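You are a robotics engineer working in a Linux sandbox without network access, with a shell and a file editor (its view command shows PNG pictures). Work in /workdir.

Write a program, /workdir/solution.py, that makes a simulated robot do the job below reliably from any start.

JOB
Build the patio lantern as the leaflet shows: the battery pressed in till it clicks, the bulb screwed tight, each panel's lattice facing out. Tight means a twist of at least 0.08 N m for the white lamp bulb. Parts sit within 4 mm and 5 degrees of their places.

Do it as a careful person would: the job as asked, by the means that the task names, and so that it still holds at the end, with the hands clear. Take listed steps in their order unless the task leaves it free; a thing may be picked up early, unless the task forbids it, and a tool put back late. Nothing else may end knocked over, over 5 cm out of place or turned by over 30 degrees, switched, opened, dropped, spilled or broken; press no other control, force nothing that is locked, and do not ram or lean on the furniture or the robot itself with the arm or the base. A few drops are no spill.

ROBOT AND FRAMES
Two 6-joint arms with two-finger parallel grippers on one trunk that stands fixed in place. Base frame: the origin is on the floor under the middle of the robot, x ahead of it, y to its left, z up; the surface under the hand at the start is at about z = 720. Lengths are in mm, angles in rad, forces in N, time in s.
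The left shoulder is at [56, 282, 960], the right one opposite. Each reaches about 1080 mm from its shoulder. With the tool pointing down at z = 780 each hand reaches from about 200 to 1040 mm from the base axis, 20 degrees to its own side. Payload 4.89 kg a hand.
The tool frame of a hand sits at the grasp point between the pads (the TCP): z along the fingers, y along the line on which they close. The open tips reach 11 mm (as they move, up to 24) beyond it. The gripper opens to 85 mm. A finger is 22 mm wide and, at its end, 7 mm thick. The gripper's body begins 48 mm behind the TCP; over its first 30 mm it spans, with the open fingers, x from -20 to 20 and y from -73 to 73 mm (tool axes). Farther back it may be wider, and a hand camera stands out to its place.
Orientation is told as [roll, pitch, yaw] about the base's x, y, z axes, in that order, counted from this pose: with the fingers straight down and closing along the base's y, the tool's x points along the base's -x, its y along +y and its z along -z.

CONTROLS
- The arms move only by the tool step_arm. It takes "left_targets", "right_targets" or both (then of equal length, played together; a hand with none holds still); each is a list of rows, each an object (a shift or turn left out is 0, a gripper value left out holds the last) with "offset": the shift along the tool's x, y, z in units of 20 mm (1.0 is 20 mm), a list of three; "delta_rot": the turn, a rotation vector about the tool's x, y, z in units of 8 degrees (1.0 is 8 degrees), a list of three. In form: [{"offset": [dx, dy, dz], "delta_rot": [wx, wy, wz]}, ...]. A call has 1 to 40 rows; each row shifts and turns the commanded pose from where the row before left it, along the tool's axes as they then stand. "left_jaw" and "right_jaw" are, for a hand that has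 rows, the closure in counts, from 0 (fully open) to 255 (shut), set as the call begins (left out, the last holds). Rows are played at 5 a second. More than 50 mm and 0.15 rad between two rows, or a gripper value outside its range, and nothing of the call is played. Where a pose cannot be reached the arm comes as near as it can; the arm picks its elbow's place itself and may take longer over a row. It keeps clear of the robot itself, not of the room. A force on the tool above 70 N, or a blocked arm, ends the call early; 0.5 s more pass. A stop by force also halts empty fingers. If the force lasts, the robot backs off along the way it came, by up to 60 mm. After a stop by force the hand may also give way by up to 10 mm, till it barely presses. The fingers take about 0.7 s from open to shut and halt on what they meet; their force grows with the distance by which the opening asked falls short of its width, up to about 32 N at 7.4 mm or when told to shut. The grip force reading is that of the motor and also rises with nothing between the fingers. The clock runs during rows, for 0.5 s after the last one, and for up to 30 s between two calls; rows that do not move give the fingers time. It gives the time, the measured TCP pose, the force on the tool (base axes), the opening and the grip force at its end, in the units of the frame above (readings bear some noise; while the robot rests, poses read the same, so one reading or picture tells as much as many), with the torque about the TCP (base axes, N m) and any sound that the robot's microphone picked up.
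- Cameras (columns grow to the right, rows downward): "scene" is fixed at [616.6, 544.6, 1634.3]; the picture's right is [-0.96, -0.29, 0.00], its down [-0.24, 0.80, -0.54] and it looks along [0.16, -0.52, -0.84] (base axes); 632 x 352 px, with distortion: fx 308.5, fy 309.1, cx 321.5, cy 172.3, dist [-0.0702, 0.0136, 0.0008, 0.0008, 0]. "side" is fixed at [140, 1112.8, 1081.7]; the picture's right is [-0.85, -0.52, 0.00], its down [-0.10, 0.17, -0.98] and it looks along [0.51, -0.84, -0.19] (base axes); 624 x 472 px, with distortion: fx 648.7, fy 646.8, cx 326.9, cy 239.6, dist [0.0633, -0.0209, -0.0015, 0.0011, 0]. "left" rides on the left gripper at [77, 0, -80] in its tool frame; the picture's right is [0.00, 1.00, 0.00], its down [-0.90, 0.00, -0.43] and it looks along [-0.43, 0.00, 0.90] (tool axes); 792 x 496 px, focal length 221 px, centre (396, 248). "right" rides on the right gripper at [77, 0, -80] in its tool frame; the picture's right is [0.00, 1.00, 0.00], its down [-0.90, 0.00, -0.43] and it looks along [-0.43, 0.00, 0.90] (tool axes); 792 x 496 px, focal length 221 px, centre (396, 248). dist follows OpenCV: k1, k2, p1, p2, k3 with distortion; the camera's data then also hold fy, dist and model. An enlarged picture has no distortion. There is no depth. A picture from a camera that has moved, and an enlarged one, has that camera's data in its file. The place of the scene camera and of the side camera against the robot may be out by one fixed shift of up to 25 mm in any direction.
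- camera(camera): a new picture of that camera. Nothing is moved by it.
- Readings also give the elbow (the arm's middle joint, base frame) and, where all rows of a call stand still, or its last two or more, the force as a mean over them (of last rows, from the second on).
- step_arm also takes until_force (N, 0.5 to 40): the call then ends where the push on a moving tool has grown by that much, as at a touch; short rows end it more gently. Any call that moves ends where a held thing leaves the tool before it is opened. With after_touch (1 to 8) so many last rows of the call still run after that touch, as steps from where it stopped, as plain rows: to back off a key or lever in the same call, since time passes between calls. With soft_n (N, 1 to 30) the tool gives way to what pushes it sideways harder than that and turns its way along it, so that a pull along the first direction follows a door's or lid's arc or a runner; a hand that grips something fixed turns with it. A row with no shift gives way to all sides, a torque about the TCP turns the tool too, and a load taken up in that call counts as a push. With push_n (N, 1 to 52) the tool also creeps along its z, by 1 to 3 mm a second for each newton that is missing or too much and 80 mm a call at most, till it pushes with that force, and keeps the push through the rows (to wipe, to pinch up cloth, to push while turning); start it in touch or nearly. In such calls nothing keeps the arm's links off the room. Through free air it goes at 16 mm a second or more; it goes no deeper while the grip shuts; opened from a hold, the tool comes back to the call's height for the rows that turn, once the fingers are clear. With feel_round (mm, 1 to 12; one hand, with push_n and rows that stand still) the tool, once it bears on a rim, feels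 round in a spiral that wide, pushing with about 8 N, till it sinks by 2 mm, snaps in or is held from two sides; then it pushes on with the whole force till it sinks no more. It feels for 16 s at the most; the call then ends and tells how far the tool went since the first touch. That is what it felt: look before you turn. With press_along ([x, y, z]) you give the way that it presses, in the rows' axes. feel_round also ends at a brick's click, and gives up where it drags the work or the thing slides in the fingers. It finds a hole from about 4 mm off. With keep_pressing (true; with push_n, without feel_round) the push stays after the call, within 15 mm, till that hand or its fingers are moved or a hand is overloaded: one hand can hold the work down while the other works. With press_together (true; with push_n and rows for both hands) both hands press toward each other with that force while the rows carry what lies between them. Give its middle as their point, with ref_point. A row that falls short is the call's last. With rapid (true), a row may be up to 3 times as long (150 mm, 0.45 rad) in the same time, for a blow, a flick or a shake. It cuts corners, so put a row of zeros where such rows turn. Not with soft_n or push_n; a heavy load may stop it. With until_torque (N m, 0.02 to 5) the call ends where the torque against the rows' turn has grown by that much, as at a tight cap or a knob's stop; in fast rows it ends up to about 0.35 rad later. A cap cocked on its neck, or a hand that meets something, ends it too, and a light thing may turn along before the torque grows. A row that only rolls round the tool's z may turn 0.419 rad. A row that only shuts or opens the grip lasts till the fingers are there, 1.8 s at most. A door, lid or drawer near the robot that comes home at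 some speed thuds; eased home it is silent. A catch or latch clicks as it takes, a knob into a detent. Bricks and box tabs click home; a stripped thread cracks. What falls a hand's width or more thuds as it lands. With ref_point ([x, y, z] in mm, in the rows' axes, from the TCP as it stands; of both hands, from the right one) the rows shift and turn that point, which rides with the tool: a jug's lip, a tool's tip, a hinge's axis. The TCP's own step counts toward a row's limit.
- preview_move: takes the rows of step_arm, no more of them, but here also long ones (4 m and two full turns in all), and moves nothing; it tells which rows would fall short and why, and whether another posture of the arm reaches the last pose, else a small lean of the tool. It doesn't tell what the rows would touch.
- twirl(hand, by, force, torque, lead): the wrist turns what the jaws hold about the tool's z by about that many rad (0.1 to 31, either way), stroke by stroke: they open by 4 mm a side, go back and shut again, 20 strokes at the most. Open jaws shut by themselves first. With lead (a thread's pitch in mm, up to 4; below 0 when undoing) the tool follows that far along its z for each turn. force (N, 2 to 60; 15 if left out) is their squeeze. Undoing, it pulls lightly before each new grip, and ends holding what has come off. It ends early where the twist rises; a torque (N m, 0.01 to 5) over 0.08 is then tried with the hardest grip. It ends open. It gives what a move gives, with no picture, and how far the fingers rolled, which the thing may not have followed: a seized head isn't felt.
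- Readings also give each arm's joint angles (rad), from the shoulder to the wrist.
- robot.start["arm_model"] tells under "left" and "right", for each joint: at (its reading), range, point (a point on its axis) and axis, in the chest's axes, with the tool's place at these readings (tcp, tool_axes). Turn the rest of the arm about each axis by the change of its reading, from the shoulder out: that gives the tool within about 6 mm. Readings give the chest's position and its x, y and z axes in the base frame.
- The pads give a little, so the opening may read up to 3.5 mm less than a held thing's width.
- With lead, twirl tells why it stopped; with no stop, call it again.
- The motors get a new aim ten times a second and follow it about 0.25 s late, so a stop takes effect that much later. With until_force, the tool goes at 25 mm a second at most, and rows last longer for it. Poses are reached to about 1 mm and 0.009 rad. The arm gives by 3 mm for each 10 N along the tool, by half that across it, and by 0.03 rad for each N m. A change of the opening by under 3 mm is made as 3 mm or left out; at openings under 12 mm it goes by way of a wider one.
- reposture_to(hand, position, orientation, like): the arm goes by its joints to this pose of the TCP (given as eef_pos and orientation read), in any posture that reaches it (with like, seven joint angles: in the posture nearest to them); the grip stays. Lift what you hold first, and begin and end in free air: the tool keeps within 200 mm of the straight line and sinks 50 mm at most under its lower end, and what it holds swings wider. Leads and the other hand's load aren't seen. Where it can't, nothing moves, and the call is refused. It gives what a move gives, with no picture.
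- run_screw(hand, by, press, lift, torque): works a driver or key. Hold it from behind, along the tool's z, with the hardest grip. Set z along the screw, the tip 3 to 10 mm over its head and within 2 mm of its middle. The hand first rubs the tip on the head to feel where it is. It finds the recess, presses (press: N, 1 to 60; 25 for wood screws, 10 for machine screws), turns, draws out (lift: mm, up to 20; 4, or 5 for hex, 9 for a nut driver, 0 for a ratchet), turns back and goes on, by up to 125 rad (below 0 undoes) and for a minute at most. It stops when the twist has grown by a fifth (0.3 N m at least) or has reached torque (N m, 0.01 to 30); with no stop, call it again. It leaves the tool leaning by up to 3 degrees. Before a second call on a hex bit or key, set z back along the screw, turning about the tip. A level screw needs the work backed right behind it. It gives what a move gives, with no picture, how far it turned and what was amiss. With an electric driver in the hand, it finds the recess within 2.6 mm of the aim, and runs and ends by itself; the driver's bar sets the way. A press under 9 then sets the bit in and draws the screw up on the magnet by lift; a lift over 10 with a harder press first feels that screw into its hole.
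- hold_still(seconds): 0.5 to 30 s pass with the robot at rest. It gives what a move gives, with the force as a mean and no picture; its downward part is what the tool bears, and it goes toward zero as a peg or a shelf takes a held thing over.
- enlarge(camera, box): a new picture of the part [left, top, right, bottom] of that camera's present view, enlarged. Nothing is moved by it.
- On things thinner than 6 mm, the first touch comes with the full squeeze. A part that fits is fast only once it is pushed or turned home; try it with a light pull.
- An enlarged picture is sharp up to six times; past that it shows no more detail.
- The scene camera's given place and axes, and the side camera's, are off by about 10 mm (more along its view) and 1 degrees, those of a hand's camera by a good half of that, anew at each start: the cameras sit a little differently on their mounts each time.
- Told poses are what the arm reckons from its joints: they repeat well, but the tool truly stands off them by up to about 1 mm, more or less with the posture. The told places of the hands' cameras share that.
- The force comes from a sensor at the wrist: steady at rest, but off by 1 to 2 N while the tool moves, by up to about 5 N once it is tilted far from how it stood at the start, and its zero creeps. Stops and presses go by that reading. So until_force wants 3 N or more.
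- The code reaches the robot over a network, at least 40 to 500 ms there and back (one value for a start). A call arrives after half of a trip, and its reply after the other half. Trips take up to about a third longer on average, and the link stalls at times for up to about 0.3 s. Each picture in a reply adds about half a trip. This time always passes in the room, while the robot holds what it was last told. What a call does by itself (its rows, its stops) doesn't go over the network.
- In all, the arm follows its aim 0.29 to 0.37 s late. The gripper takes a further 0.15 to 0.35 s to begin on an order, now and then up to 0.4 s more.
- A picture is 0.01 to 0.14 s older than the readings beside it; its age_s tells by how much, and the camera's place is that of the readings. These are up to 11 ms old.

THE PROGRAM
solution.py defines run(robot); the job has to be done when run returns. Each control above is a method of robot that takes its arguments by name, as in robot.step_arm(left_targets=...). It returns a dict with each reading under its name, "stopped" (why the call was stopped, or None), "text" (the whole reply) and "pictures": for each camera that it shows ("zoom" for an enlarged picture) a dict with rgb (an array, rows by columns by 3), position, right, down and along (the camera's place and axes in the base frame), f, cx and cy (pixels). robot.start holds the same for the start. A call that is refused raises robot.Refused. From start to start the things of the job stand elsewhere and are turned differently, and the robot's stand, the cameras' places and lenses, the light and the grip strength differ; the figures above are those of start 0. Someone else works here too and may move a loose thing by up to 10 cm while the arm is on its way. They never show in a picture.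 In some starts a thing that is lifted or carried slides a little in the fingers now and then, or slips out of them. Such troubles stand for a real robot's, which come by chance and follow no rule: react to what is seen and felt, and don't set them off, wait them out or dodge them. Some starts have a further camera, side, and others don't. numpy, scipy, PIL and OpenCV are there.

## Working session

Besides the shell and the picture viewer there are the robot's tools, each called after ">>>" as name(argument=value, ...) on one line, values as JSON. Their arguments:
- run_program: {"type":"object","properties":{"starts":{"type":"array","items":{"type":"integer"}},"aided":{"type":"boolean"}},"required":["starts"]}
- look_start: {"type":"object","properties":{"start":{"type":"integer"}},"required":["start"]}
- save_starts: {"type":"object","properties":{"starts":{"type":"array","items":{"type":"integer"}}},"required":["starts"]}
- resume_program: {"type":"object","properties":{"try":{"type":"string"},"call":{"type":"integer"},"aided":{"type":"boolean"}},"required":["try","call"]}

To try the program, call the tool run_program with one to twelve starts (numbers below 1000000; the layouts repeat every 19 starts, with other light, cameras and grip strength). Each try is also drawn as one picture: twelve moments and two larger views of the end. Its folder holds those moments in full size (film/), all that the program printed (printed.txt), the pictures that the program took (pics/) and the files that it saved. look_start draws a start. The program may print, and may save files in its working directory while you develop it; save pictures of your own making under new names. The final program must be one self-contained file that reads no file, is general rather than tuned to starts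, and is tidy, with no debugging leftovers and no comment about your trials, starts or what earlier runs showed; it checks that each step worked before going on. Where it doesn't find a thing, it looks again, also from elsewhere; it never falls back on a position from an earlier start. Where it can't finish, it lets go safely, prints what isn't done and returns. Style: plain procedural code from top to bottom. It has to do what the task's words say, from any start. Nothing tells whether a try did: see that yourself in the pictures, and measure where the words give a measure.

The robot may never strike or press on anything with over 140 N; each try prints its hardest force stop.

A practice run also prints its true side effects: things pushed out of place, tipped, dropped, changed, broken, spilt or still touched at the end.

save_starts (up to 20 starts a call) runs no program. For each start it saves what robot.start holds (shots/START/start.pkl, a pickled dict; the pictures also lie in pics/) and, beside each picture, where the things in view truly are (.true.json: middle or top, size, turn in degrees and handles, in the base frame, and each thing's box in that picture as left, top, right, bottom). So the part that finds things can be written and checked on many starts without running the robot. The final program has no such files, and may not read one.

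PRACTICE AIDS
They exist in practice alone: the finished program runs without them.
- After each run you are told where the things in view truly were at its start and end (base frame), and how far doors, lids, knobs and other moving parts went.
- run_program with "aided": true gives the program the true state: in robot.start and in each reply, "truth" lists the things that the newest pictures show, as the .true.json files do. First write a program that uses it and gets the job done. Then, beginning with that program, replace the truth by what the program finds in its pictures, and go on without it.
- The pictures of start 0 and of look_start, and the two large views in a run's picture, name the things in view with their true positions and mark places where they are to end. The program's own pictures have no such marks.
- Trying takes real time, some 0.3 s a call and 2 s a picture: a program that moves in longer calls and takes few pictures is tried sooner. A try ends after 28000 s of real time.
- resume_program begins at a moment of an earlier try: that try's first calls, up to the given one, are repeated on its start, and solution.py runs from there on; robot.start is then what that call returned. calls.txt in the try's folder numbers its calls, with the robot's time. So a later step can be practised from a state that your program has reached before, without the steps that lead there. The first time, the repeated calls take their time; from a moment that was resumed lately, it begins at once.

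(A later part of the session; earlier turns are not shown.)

```bash
cd /workdir && wc -l src/*.py && cat build.sh && cat src/p1_model.py
```

```text
  358 src/p1_model.py
  186 src/p2_motion.py
  288 src/p3_vision.py
  471 src/p3b_looking.py
  711 src/p4_steps.py
 2014 total
#!/bin/sh
# dev build (with logging) or final build: ./build.sh [final]
cd /workdir
cat src/p1_model.py src/p2_motion.py src/p3_vision.py src/p3b_looking.py src/p4_steps.py > solution.py
[ "$1" = final ] || cat dev/log.py >> solution.py
[ "$1" = drops ] && cat dev/drops.txt dev/drop.py >> solution.py
python3 -c "import ast;ast.parse(open('solution.py').read())"
"""Builds the patio lantern: base, battery, bulb, four posts, four panels, roof.

Lengths are in mm and poses are 4 x 4 matrices in the robot's base frame. A part's own frame has its
origin in the middle of its foot and z pointing up, as the part stands in the finished lantern.
"""
from itertools import chain
from types import SimpleNamespace

import cv2
import numpy as np
from numpy.linalg import inv, norm
from scipy.optimize import least_squares
from scipy.spatial import ConvexHull
from scipy.spatial.transform import Rotation


class Setback(Exception):
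    """A step did not work out and has to be tried afresh."""


# ---------------------------------------------------------------- poses

def frame(at=(0, 0, 0), x=0.0, y=0.0, z=0.0):
    """The pose at a point, turned about x, then y, then z by so many degrees."""
    pose = np.eye(4)
    pose[:3, :3] = Rotation.from_euler('xyz', [x, y, z], degrees=True).as_matrix()
    pose[:3, 3] = at
    return pose


def pointing(at, yaw=0.0, lean=0.0):
    """A tool pose with the fingers down; a positive lean lowers the camera's side."""
    return frame(at, y=180 - lean, z=yaw)


def screw(change):
    """The pose made of a shift and a rotation vector."""
    pose = np.eye(4)
    pose[:3, :3] = cv2.Rodrigues(np.array(change[3:6], float))[0]
    pose[:3, 3] = change[:3]
    return pose


def shifted(pose, by):
    pose = pose.copy()
    pose[..., :3, 3] += by
    return pose


def raised(pose, by):
    return shifted(pose, (0, 0, by))


def placed(pose, points):
    """Points given in a pose's frame, seen from outside it."""
    return points @ np.swapaxes(pose[..., :3, :3], -1, -2) + pose[..., None, :3, 3]


def apart(a, b):
    """Distance and angle in degrees between two poses."""
    return norm(a[:3, 3] - b[:3, 3]), np.degrees(Rotation.from_matrix(a[:3, :3].T @ b[:3, :3]).magnitude())


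def heading(pose):
    return np.degrees(np.arctan2(pose[1, 0], pose[0, 0]))


def grid(*ranges):
    return np.stack(np.meshgrid(*ranges, indexing='ij'), -1).reshape(-1, len(ranges))


def steps(reach, step):
    return np.arange(-reach, reach + step / 2, step)


def line(start, end, step):
    """Poses on the straight way from one pose to another, both included."""
    turn = Rotation.from_matrix(start[:3, :3].T @ end[:3, :3]).as_rotvec()
    way = end[:3, 3] - start[:3, 3]
    count = max(1, int(np.ceil(max(norm(way) / step, norm(turn) / 0.1))))
    return np.array([shifted(start @ screw(np.r_[0, 0, 0, turn * t]), way * t) for t in np.linspace(0, 1, count + 1)])


# ---------------------------------------------------------------- the kit

TABLE = 720.0
UP = np.array([0, 0, 1.0])
QUARTERS = (0, 90, 180, 270)

# Each kind of thing as boxes: middle, half size.
SOLIDS = {
    'base': [((0, 0, 6), (82, 82, 6)), ((0, 0, 21), (78, 78, 9)), ((0, 12, 33), (14, 14, 3)), ((0, 12, 41), (4, 4, 6))],
    'battery': [((0, 0, 18), (29.7, 10.6, 17.7))],
    'bulb': [((0, 0, 37), (18, 18, 37))],
    'post': [((0, 0, 78), (10, 10, 78))],
    'panel': [((0, 0, 69.5), (51.5, 2.15, 69.5))],
    'roof': [((0, 0, 6), (76, 76, 6)), ((0, 0, 14), (82.7, 82.7, 2)), ((0, 0, 21), (42, 42, 4)), ((0, 0, 40), (11.7, 11.7, 16))],
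    'post holder': [((0, 0, 17.5), (34.6, 125, 17.5))],
    'panel holder': [((0, 0, 13.2), (66.2, 120.4, 13.2))],
    'leaflet': [((2, 0, 153), (2, 210, 153)), ((135, 0, 153), (130, 208, 2))],
}

# The slots of the holders, how the parts lean in them, and their seats on the base. A panel's lattice faces its -y.
SLOTS = {
    'post': [frame((0, y, 10)) for y in (-93, -31, 31, 93)],
    'panel': [frame((0, y, 8)) for y in (-90, -30, 30, 90)],
}
LEAN = {'post': frame(), 'panel': frame((0, -0.8, 0), x=3)}
SEATS = {
    'battery': [frame((0, -32, 14))],
    'bulb': [frame((0, 12, 36))],
    'post': [frame(z=turn) @ frame((58, 58, 14)) for turn in QUARTERS],
    'panel': [frame(z=turn) @ frame((0, -58, 30)) for turn in QUARTERS],
    'roof': [frame((0, 0, 159))],
}
# How far above its seat a part first meets the lantern, and the turns about z that leave it the same.
DEPTH = {'battery': 16, 'bulb': 11, 'post': 16, 'panel': 140, 'roof': 10}
TURNS = {'battery': (0, 180), 'bulb': range(0, 360, 30), 'post': QUARTERS, 'panel': (0,), 'roof': QUARTERS}


def outline(kind):
    """Points along the edges of a thing's boxes."""
    points = []
    for middle, half in SOLIDS[kind]:
        ticks = grid(*[np.linspace(-1, 1, int(h / 9) + 2) for h in half])
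        points.append(middle + ticks[(abs(ticks) == 1).sum(1) >= 2] * half)
    return np.vstack(points)


def add_thing(cell, kind, pose, on=None):
    thing = SimpleNamespace(kind=kind, pose=pose, on=on, number=len(cell.things), tries=0, fast=kind not in ('battery', 'bulb'))
    cell.things.append(thing)
    return thing


def all_of(cell, kind):
    return [thing for thing in cell.things if thing.kind == kind]


def the(cell, kind):
    return all_of(cell, kind)[0]


def riders(cell, thing):
    return [other for other in cell.things if other.on is thing]


def relocate(cell, thing, pose):
    """Notes a thing's new pose; what stands in it goes along."""
    for rider in riders(cell, thing):
        rider.pose = pose @ inv(thing.pose) @ rider.pose
    thing.pose = pose


def besides(cell, thing):
    """All else that is known to rest on the table."""
    return [other for other in cell.things if other is not thing and other.on not in ('lost', *SIDE)
            and (other.on is None or other.on.on is None)]


def free_seats(cell, thing, host, seats):
    taken = [other.pose for other in besides(cell, thing) if other.kind == thing.kind]
    return [seat for seat in seats if all(apart(host.pose @ seat, pose)[0] > 15 for pose in taken)]


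def upright(thing):
    return thing.pose[2, 2] > 0.9


def centre_of(kind):
    return np.array(SOLIDS[kind][0][0], float)


def middle_of(thing):
    return placed(thing.pose, centre_of(thing.kind)[None])[0]


def upended(kind, pose):
    """A thing's pose with top and foot changed round."""
    return pose @ frame(2 * centre_of(kind), y=180)


def squared(pose, own, wanted):
    """A pose turned the shortest way that makes one direction run along another."""
    axis = np.cross(own, wanted)
    turn = axis / max(norm(axis), 1e-9) * np.arctan2(norm(axis), own @ wanted)
    return frame(pose[:3, 3]) @ screw(np.r_[0, 0, 0, turn]) @ frame(-pose[:3, 3]) @ pose


def nearest_axis(thing, direction):
    """Of a thing's six axis directions, the one nearest to a direction."""
    axes = np.vstack([thing.pose[:3, :3].T, -thing.pose[:3, :3].T])
    return axes[np.argmax(axes @ direction)]


def attitude_of(thing):
    """A thing's pose when laid flat on its lowest side, counted from the point on the ground under its middle."""
    pose = squared(thing.pose, nearest_axis(thing, UP), UP)
    middle = placed(pose, centre_of(thing.kind)[None])[0]
    return shifted(pose, (-middle[0], -middle[1], -placed(pose, outline(thing.kind))[:, 2].min()))


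def gaps(points, things):
    """Each point's distance from the nearest of these things."""
    nearest = np.full(points.shape[:-1], 1000.0)
    for thing in things:
        local = (points - thing.pose[:3, 3]) @ thing.pose[:3, :3]
        for middle, half in SOLIDS[thing.kind]:
            nearest = np.minimum(nearest, norm(np.maximum(abs(local - middle) - half, 0), axis=-1))
    return nearest


def free_run(solids, starts, ends):
    """How much of each straight way, as a share, is covered before it runs into a box; a solid is a pose and boxes."""
    share = np.ones(len(starts))
    for pose, boxes in solids:
        start, way = (starts - pose[:3, 3]) @ pose[:3, :3], (ends - starts) @ pose[:3, :3] + 1e-9
        for middle, half in boxes:
            a, b = [(middle - start + side * (np.array(half) - 0.3)) / way for side in (-1, 1)]
            entry = np.maximum(np.minimum(a, b).max(1), 0)
            share = np.where(entry < np.maximum(a, b).min(1), np.minimum(share, entry), share)
    return share


def inside_table(cell, points):
    """How far each point lies inside the table's edge."""
    return -(points[..., :2] @ cell.table[:, :2].T + cell.table[:, 2]).max(-1)


def heights(cell, spots, things):
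    """The height of the topmost surface at each spot."""
    floor = np.c_[spots[:, :2], np.zeros(len(spots))]
    tops = 1500 * (1 - free_run([(thing.pose, SOLIDS[thing.kind]) for thing in things], floor + 1500 * UP, floor))
    return np.maximum(tops, TABLE * (inside_table(cell, spots) > 0))


# ---------------------------------------------------------------- the arms

SIDE = {'left': 1.0, 'right': -1.0}
OTHER = {'left': 'right', 'right': 'left'}
SHOULDER = np.array([60.0, 420.0, 960.0])
TRUNK = np.array([200.0, 480.0, 1080.0])
UPPER_ARM, FOREARM, WRIST_ASIDE, WRIST_AHEAD, TOOL_LENGTH = 425.0, 392.0, 134.0, 100.0, 242.0
JOINT_LOW = np.array([-2.9, -1.55, 0.25, -1.05, 0.35, -2.98])
JOINT_HIGH = np.array([2.9, 1.9, 2.65, 4.6, 2.8, 2.98])
MOUNT = frame((77, 0, -80), y=-25.5) @ frame(z=90)  # the hand's camera in the tool's frame

# Balls (x, y, z, radius) round the gripper's body, its camera and the wrist, in the tool's frame.
HAND_BALLS = np.array([
    (0, 0, -68, 24), (0, 42, -88, 26), (0, -42, -88, 26), (0, 0, -108, 40), (0, 0, -150, 42), (0, 0, -195, 42),
    (0, 0, -242, 45), (0, 0, -275, 42), (50, 0, -110, 24), (82, 0, -91, 32)], float)


def turned(vectors, axis, angles):
    """Each vector turned about a coordinate axis by its own angle."""
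    i, j = (axis + 1) % 3, (axis + 2) % 3
    result = vectors.copy()
    result[:, i] = np.cos(angles) * vectors[:, i] - np.sin(angles) * vectors[:, j]
    result[:, j] = np.sin(angles) * vectors[:, i] + np.cos(angles) * vectors[:, j]
    return result


def joints_for(hand, tools):
    """Joint angles for a stack of tool poses; NaN where the arm cannot get there."""
    mirror = np.array([1, SIDE[hand], 1])
    x, z = tools[:, :3, 0] * mirror, tools[:, :3, 2] * mirror
    wrist = tools[:, :3, 3] * mirror - TOOL_LENGTH * z - SHOULDER
    with np.errstate(invalid='ignore'):
        out = np.sqrt(wrist[:, 0] ** 2 + wrist[:, 1] ** 2 - WRIST_ASIDE ** 2)
        swing = np.arctan2(wrist[:, 1], wrist[:, 0]) + np.arctan2(WRIST_ASIDE, out)
        x, z = turned(x, 2, -swing), turned(z, 2, -swing)
        bend, pitch = np.arccos(-z[:, 1]), np.arctan2(-z[:, 0], -z[:, 2])
        ahead, up = out - WRIST_AHEAD * np.cos(pitch), wrist[:, 2] + WRIST_AHEAD * np.sin(pitch)
        elbow = np.arccos((ahead ** 2 + up ** 2 - UPPER_ARM ** 2 - FOREARM ** 2) / (2 * UPPER_ARM * FOREARM))
    lift = np.arctan2(ahead, up) - np.arctan2(FOREARM * np.sin(elbow), UPPER_ARM + FOREARM * np.cos(elbow))
    x = turned(turned(x, 1, -pitch), 0, -bend)
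    joints = np.c_[-swing, lift, elbow, lift + elbow - pitch, bend, np.arctan2(x[:, 2], -x[:, 0])]
    joints[np.isnan(elbow)] = np.nan
    return joints


def reachable(hand, tools, spare=0.0):
    """Which poses lie inside the joints' ranges, with that many rad to spare."""
    joints = joints_for(hand, tools)
    return np.all((joints > JOINT_LOW + spare) & (joints < JOINT_HIGH - spare), 1)


def arm_points(hand, joints):
    """Elbow, end of the forearm and the two wrist joints for a stack of joint angles."""
    slope, pitch, none = joints[:, 1] + joints[:, 2], joints[:, 1] + joints[:, 2] - joints[:, 3], 0 * joints[:, 0]
    elbow = UPPER_ARM * np.c_[np.sin(joints[:, 1]), none, np.cos(joints[:, 1])]
    end = elbow + FOREARM * np.c_[np.sin(slope), none, np.cos(slope)]
    inner = end - (0, WRIST_ASIDE, 0)
    outer = inner + WRIST_AHEAD * np.c_[np.cos(pitch), none, -np.sin(pitch)]
    return [(turned(point, 2, -joints[:, 0]) + SHOULDER) * (1, SIDE[hand], 1) for point in (elbow, end, inner, outer)]


def tools_for(hand, joints):
    """Tool poses for a stack of joint angles."""
    axes = []
    for axis in ((-1.0, 0, 0), (0, -1.0, 0)):
        axis = turned(turned(np.tile(axis, (len(joints), 1)), 1, joints[:, 5]), 0, joints[:, 4])
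        axis = turned(turned(axis, 1, joints[:, 1] + joints[:, 2] - joints[:, 3]), 2, -joints[:, 0])
        axes.append(axis * (1, SIDE[hand], 1))
    x, z = axes
    tools = np.tile(np.eye(4), (len(joints), 1, 1))
    tools[:, :3] = np.stack([x, np.cross(z, x), z, arm_points(hand, joints)[3] + TOOL_LENGTH * z], -1)
    return tools


def tip_reach(opening):
    """How far the finger tips reach beyond the TCP."""
    return 24.3 - 57 * (1 - np.sqrt(1 - (opening / 114 - 0.104) ** 2))


def finger_balls(opening):
    tip, half = tip_reach(opening), opening / 2
    links = [(x, half + 3.5, tip - 3.5, 3.5) for x in (-7.5, 7.5)] + [(x, half + 5, tip - 15, 7) for x in (-5, 5)]
    links += [(0, half + 7, tip - 32, 13), (0, 0.6 * half + 26, tip - 68, 22)]
    return np.array([(x, side * y, z, radius) for x, y, z, radius in links for side in (1, -1)])


def arm_balls(hand, tools, opening):
    """Middles and radii of balls that cover the arm at each tool pose; the first ten are the fingers."""
    elbow, end, inner, outer = arm_points(hand, joints_for(hand, tools))
    links = [elbow + (end - elbow) * t for t in np.linspace(0, 1, 6)]
    links += [end + (inner - end) * t for t in (-0.2, 0.5, 1)] + [inner + (outer - inner) * t for t in (-0.25, 0.5)]
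    own = np.vstack([finger_balls(opening), HAND_BALLS])
    middles = np.concatenate([placed(tools, own[:, :3]), np.stack(links, 1)], 1)
    return middles, np.r_[own[:, 3], 65, np.full(len(links) - 1, 46)]


def between_arms(hand, tools, other_tool):
    """The gap between the two arms for each pose of one hand."""
    middles, radii = arm_balls(hand, tools, 85)
    others, other_radii = arm_balls(OTHER[hand], other_tool[None], 85)
    return (norm(middles[:, :, None] - others[0], axis=-1) - radii[:, None] - other_radii).min((1, 2))


def room(cell, hand, tools, opening, ignore=(), load=None, other_arm=True):
    """The least gap, at each tool pose, between the arm with its load and all else; negative out of reach."""
    least = np.full(len(tools), -100.0)
    fine = reachable(hand, tools, -0.03)
    if not fine.any():
        return least
    things = [thing for thing in cell.things if thing.on != hand and not any(thing is x for x in ignore)]
    middles, radii = arm_balls(hand, tools[fine], opening)
    beside, above = gaps(middles, things) - radii, middles[..., 2] - radii - TABLE
    beside[:, 10:] -= 3
    above[:, :10] *= 20  # the fingers may come closer to things than the rest may, and much closer to the table
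    gap = np.minimum(beside, np.maximum(above, -inside_table(cell, middles) - radii)).min(1)
    gap = np.minimum(gap, (norm(np.maximum(abs(middles) - TRUNK, 0), axis=-1) - radii).min(1))
    if load is not None:
        gap = np.minimum(gap, gaps(placed(tools[fine], load), things).min(1))
    if other_arm:
        gap = np.minimum(gap, between_arms(hand, tools[fine], cell.aim[OTHER[hand]]) - 30)
    least[fine] = gap
    return least
```

```bash
cd /workdir && cat src/p2_motion.py
```

```text
# ---------------------------------------------------------------- moving

STILL = {'offset': [0, 0, 0]}
HIGHWAY = TABLE + 190
PARKING = {hand: pointing((470, 540 * side, TABLE + 360), -45 * side, 20) for hand, side in SIDE.items()}


def tool_pose(cell, hand):
    return frame(cell.reading[hand + '_eef_pos'], *np.degrees(cell.reading[hand + '_orientation'])) @ frame(y=180)


def opening_of(cell, hand):
    return cell.reading[hand + '_opening']


def held_by(cell, hand):
    return next((thing for thing in cell.things if thing.on == hand), None)


def take_reading(cell, reply):
    cell.reading = reply
    for hand in SIDE:
        thing = held_by(cell, hand)
        if thing:
            relocate(cell, thing, tool_pose(cell, hand) @ inv(thing.grip))
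    return reply


def rebase(cell, hand):
    """Counts further moves from where the hand is measured to be."""
    cell.aim[hand] = tool_pose(cell, hand)


def play(cell, hand, rows, opening=None, **options):
    """Plays rows of any number, and tells whether they all ran."""
    if opening is not None:
        options[hand + '_jaw'], cell.shut[hand] = int(round(255 * (1 - opening / 85))), opening == 0
    for first in range(0, len(rows), 40):
        reply = take_reading(cell, cell.robot.step_arm(**{hand + '_targets': rows[first:first + 40]}, **options))
        cut_short = bool(reply['stopped']) or 'out of reach' in reply['text']
        if cut_short or 'push_n' in options:
            rebase(cell, hand)
        thing = held_by(cell, hand)
        if thing and opening_of(cell, hand) < thing.width - 2.5:
            thing.on = 'lost'
            relocate(cell, thing, raised(thing.pose, TABLE - placed(thing.pose, outline(thing.kind))[:, 2].min()))
            raise Setback(f'the {thing.kind} slipped out of the fingers')
        if cut_short:
            return False
    return True


def follow(cell, hand, path, opening=None, rest=0, **options):
    """Moves along poses that begin at the hand's present aim, and tells whether nothing stopped it."""
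    steps = inv(path[:-1]) @ path[1:]
    turns = Rotation.from_matrix(steps[:, :3, :3]).as_rotvec() / np.radians(8)
    rows = [{'offset': (step[:3, 3] / 20).tolist(), 'delta_rot': turn.tolist()} for step, turn in zip(steps, turns)]
    cell.aim[hand] = path[-1]
    return play(cell, hand, rows + [STILL] * rest, opening, **options)


def set_jaws(cell, hand, opening):
    play(cell, hand, [STILL] * 2, opening)


def glide(cell, hand, goal, step=25.0, **options):
    return follow(cell, hand, line(cell.aim[hand], goal, step), **options)


def settle(cell, hand):
    """Makes up for what the hand, in free air, stands off its aim."""
    goal = cell.aim[hand]
    for _ in range(2):
        distance, angle = apart(tool_pose(cell, hand), goal)
        if distance > 1.5 or angle > 0.5:
            rebase(cell, hand)
            glide(cell, hand, goal, 10, rest=1)


def go(cell, hand, goal, step=25.0):
    """Moves in a straight line through free air."""
    if not glide(cell, hand, goal, step, rest=1):
        raise Setback(f'the {hand} hand was stopped on its way')
    settle(cell, hand)


def ascent(hand, tool, height):
    """The way up to a height, drawn in toward the shoulder where the arm's reach asks for it."""
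    inward = SHOULDER * (1, SIDE[hand], 1) - tool[:3, 3]
    inward[2] = 0
    pulls = np.arange(0, 200, 4.0)[:, None] * inward / norm(inward)
    path = [tool]
    for rise in np.arange(12, height - tool[2, 3] + 12, 12.0):
        choices = shifted(np.tile(raised(tool, rise), (len(pulls), 1, 1)), pulls)
        path.append(choices[np.argmax(reachable(hand, choices, -0.01))])


def route(cell, hand, start, goal, opening, load=None, ignore=(), other_arm=True):
    """A clear way up, across and down again as three stacks of poses, or None."""
    hanging = np.vstack([(0, 0, 24)] + ([load] if load is not None else []))
    lowest = max(pose[2, 3] - placed(pose, hanging)[:, 2].min() for pose in (start, goal))
    ends = room(cell, hand, np.array([start, goal]), opening, ignore, load, other_arm)
    for extra in (0, 35, 70, 120, 180) if reachable(hand, goal[None], -0.03)[0] else ():
        height = max(HIGHWAY + lowest, min(start[2, 3], goal[2, 3])) + extra
        up, down = ascent(hand, start, height), ascent(hand, goal, height)[::-1]
        first, last = joints_for(hand, np.array([up[-1], down[0]]))
        if np.isnan(first + last).any():
            continue
        count = int(max(abs(last - first).max() / 0.04, apart(up[-1], down[0])[0] / 12)) + 2
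        across = tools_for(hand, np.linspace(first, last, count))
        needed = (min(12, ends[0] - 2), min(15, ends.min() + 5), min(12, ends[1] - 2))
        legs = (up, across, down)
        if all(room(cell, hand, leg, opening, ignore, load, other_arm).min() >= gap for leg, gap in zip(legs, needed)):
            return legs
    return None


def load_of(kind, grip):
    """A held thing's outline in the tool's frame."""
    return placed(inv(grip), outline(kind))


def thinned(path):
    """As few of a path's poses as the length of a row allows."""
    kept = [path[0]]
    for pose, following in zip(path[1:], path[2:]):
        distance, angle = apart(kept[-1], following)
        if distance > 38 or angle > 7:
            kept.append(pose)
    return np.vstack([path[:1]] + [line(a, b, 45)[1:] for a, b in zip(kept, kept[1:] + [path[-1]])])


def travel(cell, hand, goal, opening=None):
    """Takes the hand over everything on the table to a pose in free air."""
    thing, other = held_by(cell, hand), OTHER[hand]
    load = load_of(thing.kind, thing.grip) if thing else None
    width = max(opening_of(cell, hand), opening or 0)
    if hand == cell.watcher:
        cell.watcher = None
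    legs = route(cell, hand, cell.aim[hand], goal, width, load)
    crowded = other == cell.watcher and not between_arms(hand, goal[None], cell.aim[other])[0] > 70
    if (legs is None or crowded) and goal is not PARKING[hand]:
        park(cell, other)
        legs = route(cell, hand, cell.aim[hand], goal, width, load)
    if legs is None:
        raise Setback(f'there is no clear way for the {hand} hand')
    for leg, options in zip(legs, ({}, {'opening': opening, 'rest': 1}, {'rest': 2, 'until_force': 15})):
        if len(leg) > 1 and not follow(cell, hand, thinned(leg), **options):
            raise Setback(f'the {hand} hand was stopped on its way')
    settle(cell, hand)


def park(cell, hand):
    if apart(cell.aim[hand], PARKING[hand])[0] > 20:
        travel(cell, hand, PARKING[hand])


def take_hand(cell, hand):
    """Makes this the working hand and gets the other out of its way."""
    cell.hand = hand
    if cell.watcher != OTHER[hand]:
        park(cell, OTHER[hand])


def post_watcher(cell, host, depth):
    """Has the idle hand look at a thing across its corner, clear of the working arm on its way down so far."""
    hand, working = OTHER[cell.hand], cell.aim[cell.hand]
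    bearings, distances = grid(np.arange(40, 166, 5.0) * SIDE[hand], (340, 410, 500, 620)).T
    tools = np.array([frame(host.pose[:3, 3], z=bearing) @ pointing((distance, 0, 410), 180, 35 + distance / 20)
                      for bearing, distance in zip(bearings, distances)])
    subject = np.vstack([placed(thing.pose, outline(thing.kind)) for thing in (host, held_by(cell, cell.hand))])
    solids = [(thing.pose, SOLIDS[thing.kind]) for thing in besides(cell, host) if thing.on is not host]
    hidden = np.array([np.mean(free_run(solids, subject, eye) < 1) for eye in (tools @ MOUNT)[:, :3, 3]])
    costs = abs((bearings - heading(host.pose)) % 90 - 45) + 0.1 * distances + 100 * hidden
    costs += 0.15 * np.minimum(norm(tools[:, :3, 3] - cell.aim[hand][:3, 3], axis=1), 80)
    costs += 0.5 * np.maximum(200 - tools[:, 1, 3] * SIDE[hand], 0) + np.maximum(70 - abs(bearings), 0)
    fine = reachable(hand, tools, 0.15) & (room(cell, hand, tools, 85) > 50)
    fine &= between_arms(hand, tools, raised(working, -depth)) > 80
    for i in np.argsort(costs):
        if fine[i] and route(cell, hand, cell.aim[hand], tools[i], 85):
            if apart(cell.aim[hand], tools[i])[0] > 20:
                travel(cell, hand, tools[i])
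            cell.watcher = hand
            return
```

```bash
cd /workdir && cat src/p3b_looking.py
```

```text
# ---------------------------------------------------------------- finding things

# The ways a thing can rest on the table, each with the turn about the vertical that leaves it looking alike.
RESTING = {
    'base': [(frame(), 90)],
    'roof': [(frame(), 90)],
    'leaflet': [(frame(y=30), 360)],
    'post holder': [(frame(), 180)],
    'panel holder': [(frame(), 180)],
    'battery': [(frame((0, 18, 11), x=90), 180), (frame(), 180), (frame((-18, 0, 30), y=90), 180)],
    'bulb': [(frame((0, 37, 18), x=90), 180), (frame(), 5)],
    'post': [(frame((0, 78, 10), x=90), 180), (frame(), 90)],
    'panel': [(frame((0, 69.5, 2.15), x=90), 180)],
}
# Place, yaw and lean from which the left hand looks over the table; the right one's are mirrored.
LOOKOUTS = [((620, 200, 1230), 0, 8), ((850, 200, 1060), 0, 10), ((730, 420, 1120), -75, 5), ((520, 220, 1080), 0, 10)]
FAIR = 0.6
STAGES = ((3000, 12, 5), (1500, 24, 4), (700, 40, 3), (300, 80, 2), (150, 150, 1.5), (80, 200, 1))


def tints(cell, view, points):
    """How much redder, brighter and bluer than the table the picture is at these points."""
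    red, green, blue = np.log((values_at(view, view.rgb, points) + 8) / (cell.wood[view.hand] + 8)).T
    return red - green, green, blue - green


def table_seen(cell, view):
    """Notes the table's colour in a wide view and returns the points of that colour that join the table's middle."""
    spots = grid(np.arange(560, 900, 15.0), np.arange(-500, 500, 15.0), [TABLE])
    cell.wood[view.hand] = np.median(values_at(view, view.rgb, spots[in_picture(view, spots)]), 0)
    xs, ys = np.arange(330, 1300, 3.0), np.arange(-800, 800, 3.0)
    spots = grid(xs, ys, [TABLE])
    redder, brighter, bluer = tints(cell, view, spots)
    wooden = in_picture(view, spots) & (abs(redder) < 0.1) & (brighter > -0.6) & (bluer < 0.1)
    wooden = cv2.morphologyEx(wooden.reshape(len(xs), -1).astype(np.uint8), cv2.MORPH_OPEN, np.ones((11, 11)))
    labels = cv2.connectedComponents(wooden)[1].ravel()
    middle = (labels > 0) & (abs(spots[:, 0] - 750) < 150) & (abs(spots[:, 1]) < 450)
    return spots[np.isin(labels, labels[middle]), :2]


def map_table(cell):
    """Notes the table's outline as the lines that bound it."""
    man_lookout(cell, LOOKOUTS[0])
    views = [view_from(cell, hand, cell.robot.camera(camera=hand)['pictures'][hand]) for hand in SIDE]
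    corners = cv2.convexHull(np.float32(np.vstack([table_seen(cell, view) for view in views])))
    cell.table = ConvexHull(cv2.approxPolyDP(corners, 3, True)[:, 0]).equations


def likely_spots(cell, view, thing, height):
    """Free places on the table where the colour at that height could be the thing's."""
    step = 4.0 if thing.kind in ('battery', 'bulb', 'post') else 8.0
    spots = grid(np.arange(330, 1150, step), np.arange(-800, 800, step), [TABLE + height])
    spots = spots[in_picture(view, spots) & (inside_table(cell, spots) > 0)]
    spots = spots[unhidden(cell, view, spots + 20 * UP)]
    redder, brighter, bluer = tints(cell, view, spots)
    spots = spots[{'battery': redder < -0.15, 'bulb': (brighter > 0) & (bluer > 0.04), 'post': brighter < -0.25}.get(
        thing.kind, np.ones(len(spots), bool))]
    return spots[gaps(spots, besides(cell, thing)) > 8] - (0, 0, height)


def candidates(cell, view, thing):
    """The poses on the table in which a thing's edges best suit a view, each after its merit."""
    found = []
    for attitude, period in RESTING[thing.kind]:
        relocate(cell, thing, attitude)
        edges = np.vstack([edges_of(part, np.array([0, 0, 2000.0])) for part in [thing] + riders(cell, thing)])
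        edges = edges[(edges[:, 2] > 1) | (thing.kind == 'leaflet')]
        spots = likely_spots(cell, view, thing, 0 if thing.kind == 'leaflet' else middle_of(thing)[2])
        turns = [frame(z=yaw) for yaw in (steps(15, 2.5) if thing.kind == 'leaflet' else range(0, 360 if riders(cell, thing) else period, 5))]
        if len(spots):
            merits = scores(view, edges, combined(turns, spots), 3).reshape(len(turns), -1) / len(edges)
            for _ in range(40):
                i, j = np.unravel_index(np.argmax(merits), merits.shape)
                near = combined([turns[i] @ frame(z=yaw) for yaw in steps(4, 1)], spots[j] + grid(steps(8, 2), steps(8, 2), [0]))
                finer = scores(view, edges, near, 1.5) / len(edges)
                found.append((finer.max(), near[np.argmax(finer)] @ attitude))
                merits[:, norm(spots - spots[j], axis=1) < 20] = -1
    return sorted(found, key=lambda entry: -entry[0])[:5]


def close_up(cell, hand, things, margin=15):
    parts = things + [rider for thing in things for rider in riders(cell, thing)]
    return picture_of(cell, hand, np.vstack([placed(part.pose, outline(part.kind)) for part in parts]), margin)


def fit_resting(cell, view, thing, reach, swing=6):
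    """Fits a thing that rests within so many mm and degrees of its noted pose, and tells how well."""
    turns = [frame(z=yaw) for yaw in steps(swing, 1.5)]
    nudge(cell, [view], thing, frame(middle_of(thing)), turns, grid(steps(reach, 1.5), steps(reach, 1.5), [0]))
    doubt = (3, 3, 0.3, 0.05, 0.05, 3) if view.hand in cell.calibrated else (8, 8, 8, 1.5, 1.5, 3)
    return refine(cell, [view], [(thing, frame(middle_of(thing)), doubt)])[0]


def turned_round(thing, angle):
    """A thing's pose turned about the vertical through its middle."""
    return frame(middle_of(thing), z=angle) @ frame(-middle_of(thing)) @ thing.pose


def best_of(cell, view, thing, poses, reach):
    """Fits a thing from each of these poses, keeps the best fit and tells how good it is."""
    fits = []
    for pose in poses:
        relocate(cell, thing, pose)
        fits.append((fit_resting(cell, view, thing, reach), thing.pose))
    merit, pose = max(fits, key=lambda fit: fit[0])
    relocate(cell, thing, pose)
    return merit


def right_way_round(cell, view, thing):
    """Tries the poses that look much like a thing's noted one: turned round, or one slot further."""
    turns = {'base': QUARTERS, 'bulb': (0, 180), 'panel holder': (0, 180)}.get(thing.kind, (0,))
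    shifts = (0, 61, -61) if 'holder' in thing.kind else (0,)
    return best_of(cell, view, thing, [turned_round(thing, turn) @ frame((0, by, 0)) for turn in turns for by in shifts], 9)


def face_shown(view, thing, across, levels):
    """Which broad side of a thing is turned to a view, and a grid of points on it; None if seen too flat."""
    eye = placed(inv(thing.pose), view.pose[None, :3, 3])[0] - centre_of(thing.kind)
    if abs(eye[1]) < 0.25 * norm(eye):
        return 0, None
    side = np.sign(eye[1])
    return side, placed(thing.pose, grid(across, [side * SOLIDS[thing.kind][0][1][1]], levels))


def lattice_vote(cell, view, panel):
    """1 if a view shows the lattice on the side where it is noted, -1 if on the other, else 0."""
    side, points = face_shown(view, panel, steps(40, 2), np.arange(36, 124, 2.0))
    if side:
        rows = [points + rise * panel.pose[:3, 2] for rise in (-6, 0, 6)]
        shown = np.all([in_picture(view, row) & unhidden(cell, view, row) for row in rows], 0)
        if shown.sum() > 200:
            below, here, above = [tints(cell, view, row[shown])[1] for row in rows]
            barred = np.percentile(abs(here - (below + above) / 2), 60) > 0.06
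            return -side if barred else side
    return 0


def label_vote(view, battery):
    """Positive if a view shows the battery's large lettering toward its noted top, negative if toward its foot."""
    levels = np.r_[np.arange(5, 12), np.arange(25, 32)]
    side, points = face_shown(view, battery, steps(24, 0.5), levels)
    if not side:
        return 0
    rows = values_at(view, view.rgb, points)[:, 0].reshape(-1, len(levels))
    lower, upper = cv2.GaussianBlur(rows, (1, 0), 0, sigmaY=1.5).std(0).reshape(2, -1).mean(1)
    return upper - lower


def tell_sides(cell, views, thing):
    """Settles what the edges leave open: a battery's top, and a panel's lattice side."""
    if thing.kind == 'battery' and sum(label_vote(view, thing) for view in views) < 0:
        thing.pose = upended(thing.kind, thing.pose)
    for panel in [thing] + riders(cell, thing):
        if panel.kind == 'panel' and sum(lattice_vote(cell, view, panel) for view in views) < 0:
            panel.pose = panel.pose @ frame(z=180)


def search(cell, views, thing):
    """Looks for a lost thing all over the table, and takes a close-up to bear it out."""
    last, ranked = thing.pose, []
    masked = [unexplained(cell, view, thing) for view in views]
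    found = [(view, *entry) for view in masked for entry in candidates(cell, view, thing)]
    thing.on = None
    for view, merit, pose in found:
        relocate(cell, thing, pose)
        right_way_round(cell, view, thing)
        hits, count = edges_met(cell, [view], thing)
        ranked.append((merit + hits / (count + 20), view.hand, thing.pose))
    for _, hand, pose in sorted(ranked, key=lambda entry: -entry[0])[:2]:
        relocate(cell, thing, pose)
        view = close_up(cell, hand, [thing], 20)
        if right_way_round(cell, view, thing) > FAIR:
            tell_sides(cell, [view] + views, thing)
            return
    thing.on = 'lost'
    relocate(cell, thing, last)


def turns_about(vectors):
    """Poses for a stack of rotation vectors in degrees."""
    poses = np.tile(np.eye(4), (len(vectors), 1, 1))
    poses[:, :3, :3] = Rotation.from_rotvec(np.radians(vectors)).as_matrix()
    return poses


def tumbles(kind, dice, count):
    """Ways in which a fallen part may be turned about its middle: flat on a side, or tipped up from there."""
    sides = np.array([shifted(attitude, -attitude[:3, 3]) for attitude, _ in RESTING[kind]])
    spin = np.where(dice.random(count) < 0.7, 90 * dice.integers(0, 4, count), dice.uniform(0, 360, count))
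    tip = np.where(dice.random(count) < 0.3, 0, np.minimum(abs(dice.normal(0, 42, count)), 90))
    turns = [turns_about(np.outer(angles, axis)) for angles, axis in ((dice.uniform(0, 360, count), UP), (tip, (1, 0, 0)), (spin, UP))]
    return turns[0] @ turns[1] @ turns[2] @ sides[dice.integers(0, len(sides), count)]


def climb(views, kind, poses, stages, let_down=None):
    """Jolts poses of a part's middle, stage by stage, toward those that best suit the views; returns the part's poses.

    A stage is how many poses are kept, how often each is jolted, and by how much.
    """
    dice, centre = np.random.default_rng(0), centre_of(kind)
    edges = edges_of(SimpleNamespace(kind=kind, pose=frame(-centre)), np.array([0, 2000.0, 0]))
    edges, merits = edges[dice.permutation(len(edges))[:48]], np.zeros(len(poses))
    for count, tries, blur in ((len(poses), 1, stages[0][2]),) + stages:
        poses = np.repeat(poses[np.argsort(-merits)[:count]], tries, 0)
        if tries > 1:
            jolts = dice.normal(0, blur, (len(poses), 6)) * (np.arange(len(poses)) % tries > 0)[:, None]
            poses = shifted(poses @ turns_about(1.2 * jolts[:, 3:]), jolts[:, :3])
        for some in np.array_split(poses, len(poses) // 5000 + 1) if let_down else ():
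            let_down(some, 25 - 5 * blur)
        merits = sum(scores(view, edges, poses, blur) for view in views).reshape(count, -1)
        poses, merits = poses.reshape(count, -1, 4, 4)[np.arange(count), merits.argmax(1)], merits.max(1)
    kept = []
    for pose in poses[np.argsort(-merits)]:
        if all(norm(pose[:3, 3] - other[:3, 3]) > 6 for other in kept):
            kept.append(pose)
    return [pose @ frame(-centre) for pose in kept]


def fallen_poses(cell, views, thing, spot):
    """The poses in which a part best suits the views, resting on whatever is there round a spot."""
    dice, ticks, corners = np.random.default_rng(thing.tries), steps(360, 3), outline(thing.kind) - centre_of(thing.kind)
    ground = heights(cell, spot + grid(ticks, ticks, [0]), besides(cell, thing)).reshape(len(ticks), -1)
    ground = cv2.erode(ground, np.ones((3, 3)))

    def let_down(poses, sunk):
        points = placed(poses, corners)
        cells = np.clip(np.rint((points[..., :2] - spot[:2] - ticks[0]) / 3).astype(int), 0, len(ticks) - 1)
        aloft = (points[..., 2] - ground[cells[..., 0], cells[..., 1]]).min(1)
        poses[:, 2, 3] += np.clip(aloft, -sunk, 0) - aloft

    poses = shifted(tumbles(thing.kind, dice, 400000), spot + dice.normal(0, 85, (400000, 3)) * (1, 1, 0))
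    return climb(views, thing.kind, poses, STAGES, let_down)[:10]


def stuck_poses(cell, views, thing):
    """The poses in which a part best suits the views when it stands in a free seat or holder slot, or is stuck there."""
    dice, found = np.random.default_rng(thing.tries), []
    for host, seats in [(the(cell, 'base'), SEATS)] + [(holder, SLOTS) for holder in all_of(cell, thing.kind + ' holder')]:
        for seat in free_seats(cell, thing, host, seats[thing.kind]):
            tilts = turns_about(dice.normal(0, 1, (4000, 3)) * dice.uniform(0, 9, (4000, 1)) * (1, 1, 0.2))
            poses = shifted(host.pose @ seat @ tilts @ frame(centre_of(thing.kind)), dice.exponential(6, (4000, 1)) * UP)
            found += [host.pose @ seat] + climb(views, thing.kind, poses, STAGES[4:])[:1]
    return found


def locate(cell, views, thing, spot):
    """Notes the pose round a spot that the views bear out best for a lost part, if there is one."""
    masked, fits = [unexplained(cell, view, thing) for view in views], [(0, thing.pose)]
    fallen, stuck = fallen_poses(cell, masked, thing, spot), stuck_poses(cell, views, thing)
    if thing.kind == 'bulb':
        fallen += [upended('bulb', pose) for pose in fallen]
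    thing.on = None
    for poses, shown, least in ((fallen, masked, FAIR), (stuck, views, FAIR + 0.1)):
        for pose in poses:
            thing.pose = pose
            refine(cell, shown, [(thing, frame(middle_of(thing)), (3, 3, 3, 3, 3, 3))])
            hits, count = edges_met(cell, shown, thing)
            fits.append((hits - least * count - 10, thing.pose))
    merit, thing.pose = max(fits, key=lambda fit: fit[0])
    thing.on = None if merit > 0 else 'lost'


def look_round(cell, thing):
    """Looks for a lost part from several sides, all round the place where it was last."""
    hand, last, spot = cell.hand, thing.pose, middle_of(thing) * (1, 1, 0) + (TABLE + 50) * UP
    park(cell, OTHER[hand])
    views = []
    for yaw, lean, height in ((-70, 25, 1020), (0, 28, 1020), (70, 25, 1020), (0, -5, 1060)):
        tool = vantage(cell, hand, spot, yaw * SIDE[hand], lean, height)
        if tool is not None:
            travel(cell, hand, tool)
            views.append(picture_of(cell, hand, spot[None], 220))
    if views:
        locate(cell, views, thing, spot)
    if thing.on is None:
        # A part that toppled has its foot toward the place where it came down.
        toppled = norm(thing.pose[:2, 3] - last[:2, 3]) > norm(upended(thing.kind, thing.pose)[:2, 3] - last[:2, 3])
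        if thing.kind in SLOTS and (thing.pose[2, 2] < 0 if abs(thing.pose[2, 2]) > 0.6 else toppled):
            thing.pose = upended(thing.kind, thing.pose)
        tell_sides(cell, views + [close_up(cell, hand, [thing])], thing)


def man_lookout(cell, lookout):
    (x, y, z), yaw, lean = lookout
    for hand, side in SIDE.items():
        travel(cell, hand, pointing((x, y * side, z), yaw * side, lean))


def find(cell, things, hands=tuple(SIDE)):
    """Looks round where a part was last, and then over the table from one lookout after the other."""
    for thing in things:
        if thing.kind in SEATS and thing.pose[2, 3] > 0 and not held_by(cell, cell.hand):
            look_round(cell, thing)
    for lookout in LOOKOUTS:
        missing = [thing for thing in things if thing.on == 'lost']
        if missing:
            man_lookout(cell, lookout)
            field = grid((460, 1000), (-180, 560), (TABLE, TABLE + 160))
            views = [picture_of(cell, hand, field * (1, SIDE[hand], 1)) for hand in hands]
            for thing in missing:
                search(cell, views, thing)
    missing = [thing.kind for thing in things if thing.on == 'lost']
    if missing:
        raise Setback(f'the {" and the ".join(missing)} cannot be seen anywhere')


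def vantage(cell, hand, point, yaw, lean, height):
    """The pose of that turn and height from which a hand best sees a point, or None."""
    camera = pointing((0, 0, height), yaw, lean) @ MOUNT
    sight = camera[:3, :3] @ (0, -0.25, 1)
    ideal = pointing(point - camera[:3, 3] - sight * (point[2] - camera[2, 3]) / sight[2] + (0, 0, height), yaw, lean)
    shifts = np.array(sorted(grid(steps(160, 20), steps(160, 20), [0]), key=norm))
    tools = shifted(np.tile(ideal, (len(shifts), 1, 1)), shifts)
    fine = reachable(hand, tools, 0.15) & (room(cell, hand, tools, 85) > 30)
    return tools[np.argmax(fine)] if fine.any() else None


def solve_mount(sightings, base_pose):
    """The camera's mounting error and the base's pose that explain some sightings, and the worst miss in mm.

    A sighting is the camera's told pose and the base's pose as seen from the camera.
    """
    points = np.array(corners_of(78, 78, 30))
    start = frame((*base_pose[:2, 3], TABLE), z=heading(base_pose))
    doubt = np.r_[4, 4, 9, np.radians([0.7] * 3), 30, 30, 0.3, np.radians([0.02, 0.02, 5])]

    def misses(unknown):
        error, pose = screw(unknown[:6] * doubt[:6]), start @ screw(unknown[6:] * doubt[6:])
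        seen = np.array([placed(sighting, points) for _, sighting in sightings])
        expected = np.array([placed(inv(told @ error) @ pose, points) for told, _ in sightings])
        return expected[..., :2] / expected[..., 2:] * seen[..., 2:] - seen[..., :2]

    def residuals(unknown):
        shifts = misses(unknown).mean(1, keepdims=True)
        return np.r_[((misses(unknown) - shifts) / 0.12).ravel(), (shifts / 0.5).ravel(), unknown]

    unknown = least_squares(residuals, np.zeros(12)).x
    return screw(unknown[:6] * doubt[:6]), start @ screw(unknown[6:] * doubt[6:]), abs(misses(unknown)).max()


def calibrate(cell, hand):
    """Works out how a hand's camera really sits, by looking at the base from all round."""
    base, sightings = the(cell, 'base'), []
    base.on = 'lost'
    find(cell, [base], [hand])
    take_hand(cell, hand)
    for yaw, lean, height in ((0, 20, 1100), (-65, 0, 960), (-130, 10, 990), (0, -10, 960), (65, 10, 960), (130, -10, 1020)):
        tool = vantage(cell, hand, middle_of(base), yaw * SIDE[hand], lean, height)
        if tool is None:
            continue
        travel(cell, hand, tool)
        view, before = close_up(cell, hand, [base], 25), base.pose
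        merit = best_of(cell, view, base, [raised(before, rise) for rise in steps(12, 4)], 18)
        sighting = view.pose @ inv(cell.mount_error[hand]), inv(view.pose) @ base.pose
        error, base.pose, worst = solve_mount(sightings + [sighting], base.pose)
        if merit > 0.75 and worst < 1.8:
            sightings.append(sighting)
            cell.mount_error[hand] = error
        else:
            base.pose = before
    if len(sightings) < 4:
        raise Setback(f'the {hand} camera did not get a good look at the base')
    cell.calibrated.add(hand)


def survey(cell):
    """Finds the table and everything on it, but for parts that were lost on the way to their seats."""
    for hand in SIDE:
        if hand not in cell.calibrated:
            if not cell.wood:
                map_table(cell)
            calibrate(cell, hand)
            if len(cell.calibrated) == 2:
                map_table(cell)
    find(cell, [thing for thing in cell.things if thing.on == 'lost' and not thing.tries])


def look_at(cell, hand, thing, reach=12, swing=6):
    """Fits a resting thing anew from where the hand is; what is not there any more counts as lost."""
    missing = thing.on or thing
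    view = close_up(cell, hand, [missing], 20)
    if fit_resting(cell, view, missing, reach, swing) > FAIR:
        if thing is missing:
            return
        nudge(cell, [view], thing, thing.pose, [frame(x=lean) for lean in steps(7, 0.5)], np.zeros((1, 3)))
        if refine(cell, [view], [(thing, thing.pose, (1, 1, 0.3, 1, 1, 3))])[0] > FAIR:
            return
        missing = thing
    missing.on = 'lost'
    raise Setback(f'the {missing.kind} is not where it was')


def look_with_both(cell, hand, things):
    return [close_up(cell, either, things) for either in (hand, OTHER[hand])]


def fit_with_host(cell, views, thing, host, pivot, doubt, turns, shifts):
    """Fits a part, and the thing that it goes into, to both hands' views; tells how well for each.

    The other hand's view is first brought into line with the working hand's, on whichever of the two that sees well.
    """
    own, other = views
    sideways = grid(steps(6, 1), steps(6, 1), [0])
    searches = [(host, frame(), [frame()], sideways), (thing, pivot, turns, shifts, 1.0)][not host:]
    if host:
        searches = searches if len(edges_seen(cell, own, host)) > 60 else searches[::-1]
        nudge(cell, [own], *searches[0])
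        slip = best_move(cell, [other], searches[0][0], frame(), [frame()], sideways @ other.pose[:3, :3].T)
        other.pose = inv(slip) @ other.pose
    nudge(cell, views, *searches[-1])
    movers = [(thing, pivot, doubt)] + ([(host, host.pose, (1.5, 1.5, 0.5, 0.05, 0.05, 0.7))] if host else [])
    merits = refine(cell, views, movers)
    if thing.kind == 'panel' and merits[0] > FAIR:
        tell_sides(cell, views, thing)
    return merits


def look_at_load(cell, hand, thing, host=None):
    """Measures how a part sits in the fingers, and where that is against the thing it goes into; returns the views."""
    tool, before = tool_pose(cell, hand), thing.pose
    swing, aside = {'bulb': (0, 3), 'panel': (7.5, 9)}.get(thing.kind, (6, 3))
    turns, shifts = [frame(y=turn) for turn in steps(swing, 1.5)], grid(steps(aside, 1), steps(2, 1), np.arange(-7, 21))
    views, doubt = look_with_both(cell, hand, [thing, host or thing]), (2, 0.8, 2, 0.6, 0.5 + swing / 3, 1)
    merits = fit_with_host(cell, views, thing, host, tool, doubt, turns, shifts @ tool[:3, :3].T)
    if merits[0] < 0.45:
        thing.pose = before
        raise Setback(f'the {thing.kind} is not seen well in the fingers')
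    thing.grip = inv(thing.pose) @ tool
    if host and merits[1] < 0.55:
        host.on = 'lost'
        raise Setback(f'the {host.kind} is not where it was')
    if apart(before, thing.pose)[1] > 90:
        raise Setback('the lattice faces the other way')
    return views


def parts_amiss(cell, views):
    """Fits each post and panel of the lantern by itself, and returns those that lean or are not there."""
    parts = [part for part in riders(cell, the(cell, 'base')) if part.kind in SLOTS and edges_met(cell, views, part)[1] > 45]
    for part in parts:
        if part.kind == 'post':
            nudge(cell, views, part, part.pose, turns_about(grid(steps(6, 0.5), steps(6, 0.5), [0])), np.zeros((1, 3)))
    merits = refine(cell, views, [(part, part.pose, (0.8, 0.8, 0.3, 0.4, 0.4, 1)) for part in parts]) if parts else []
    return [part for part, merit in zip(parts, merits) if merit < 0.5 or part.pose[2, 2] < np.cos(np.radians(3.5))]


def check_lantern(cell, views):
    for part in parts_amiss(cell, views):
        part.on = 'lost'
        raise Setback(f'a {part.kind} is out of its place')


def posts_beside(cell, panel):
    return sorted(all_of(cell, 'post'), key=lambda post: apart(post.pose, panel.pose)[0])[:2]


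def top_of(post):
    return placed(post.pose, 2 * centre_of('post')[None])[0]


def look_at_grooves(cell, views, panel):
    """Measures in close-ups where a held panel's foot is against the tops of its two posts."""
    corners = placed(panel.pose, np.array([(-51.5, 0, 0), (51.5, 0, 0)]))
    close = [picture_of(cell, view.hand, corners, 25) for view in views]
    for closer, view in zip(close, views):
        closer.pose = view.pose
    posts = [(post, frame(top_of(post)), (1, 1, 0.3, 0.1, 0.1, 1)) for post in posts_beside(cell, panel)]
    refine(cell, close, [(panel, panel.pose, (1.5, 0.7, 1, 0.1, 0.2, 0.5))] + posts)
    panel.grip = inv(panel.pose) @ tool_pose(cell, views[0].hand)
```

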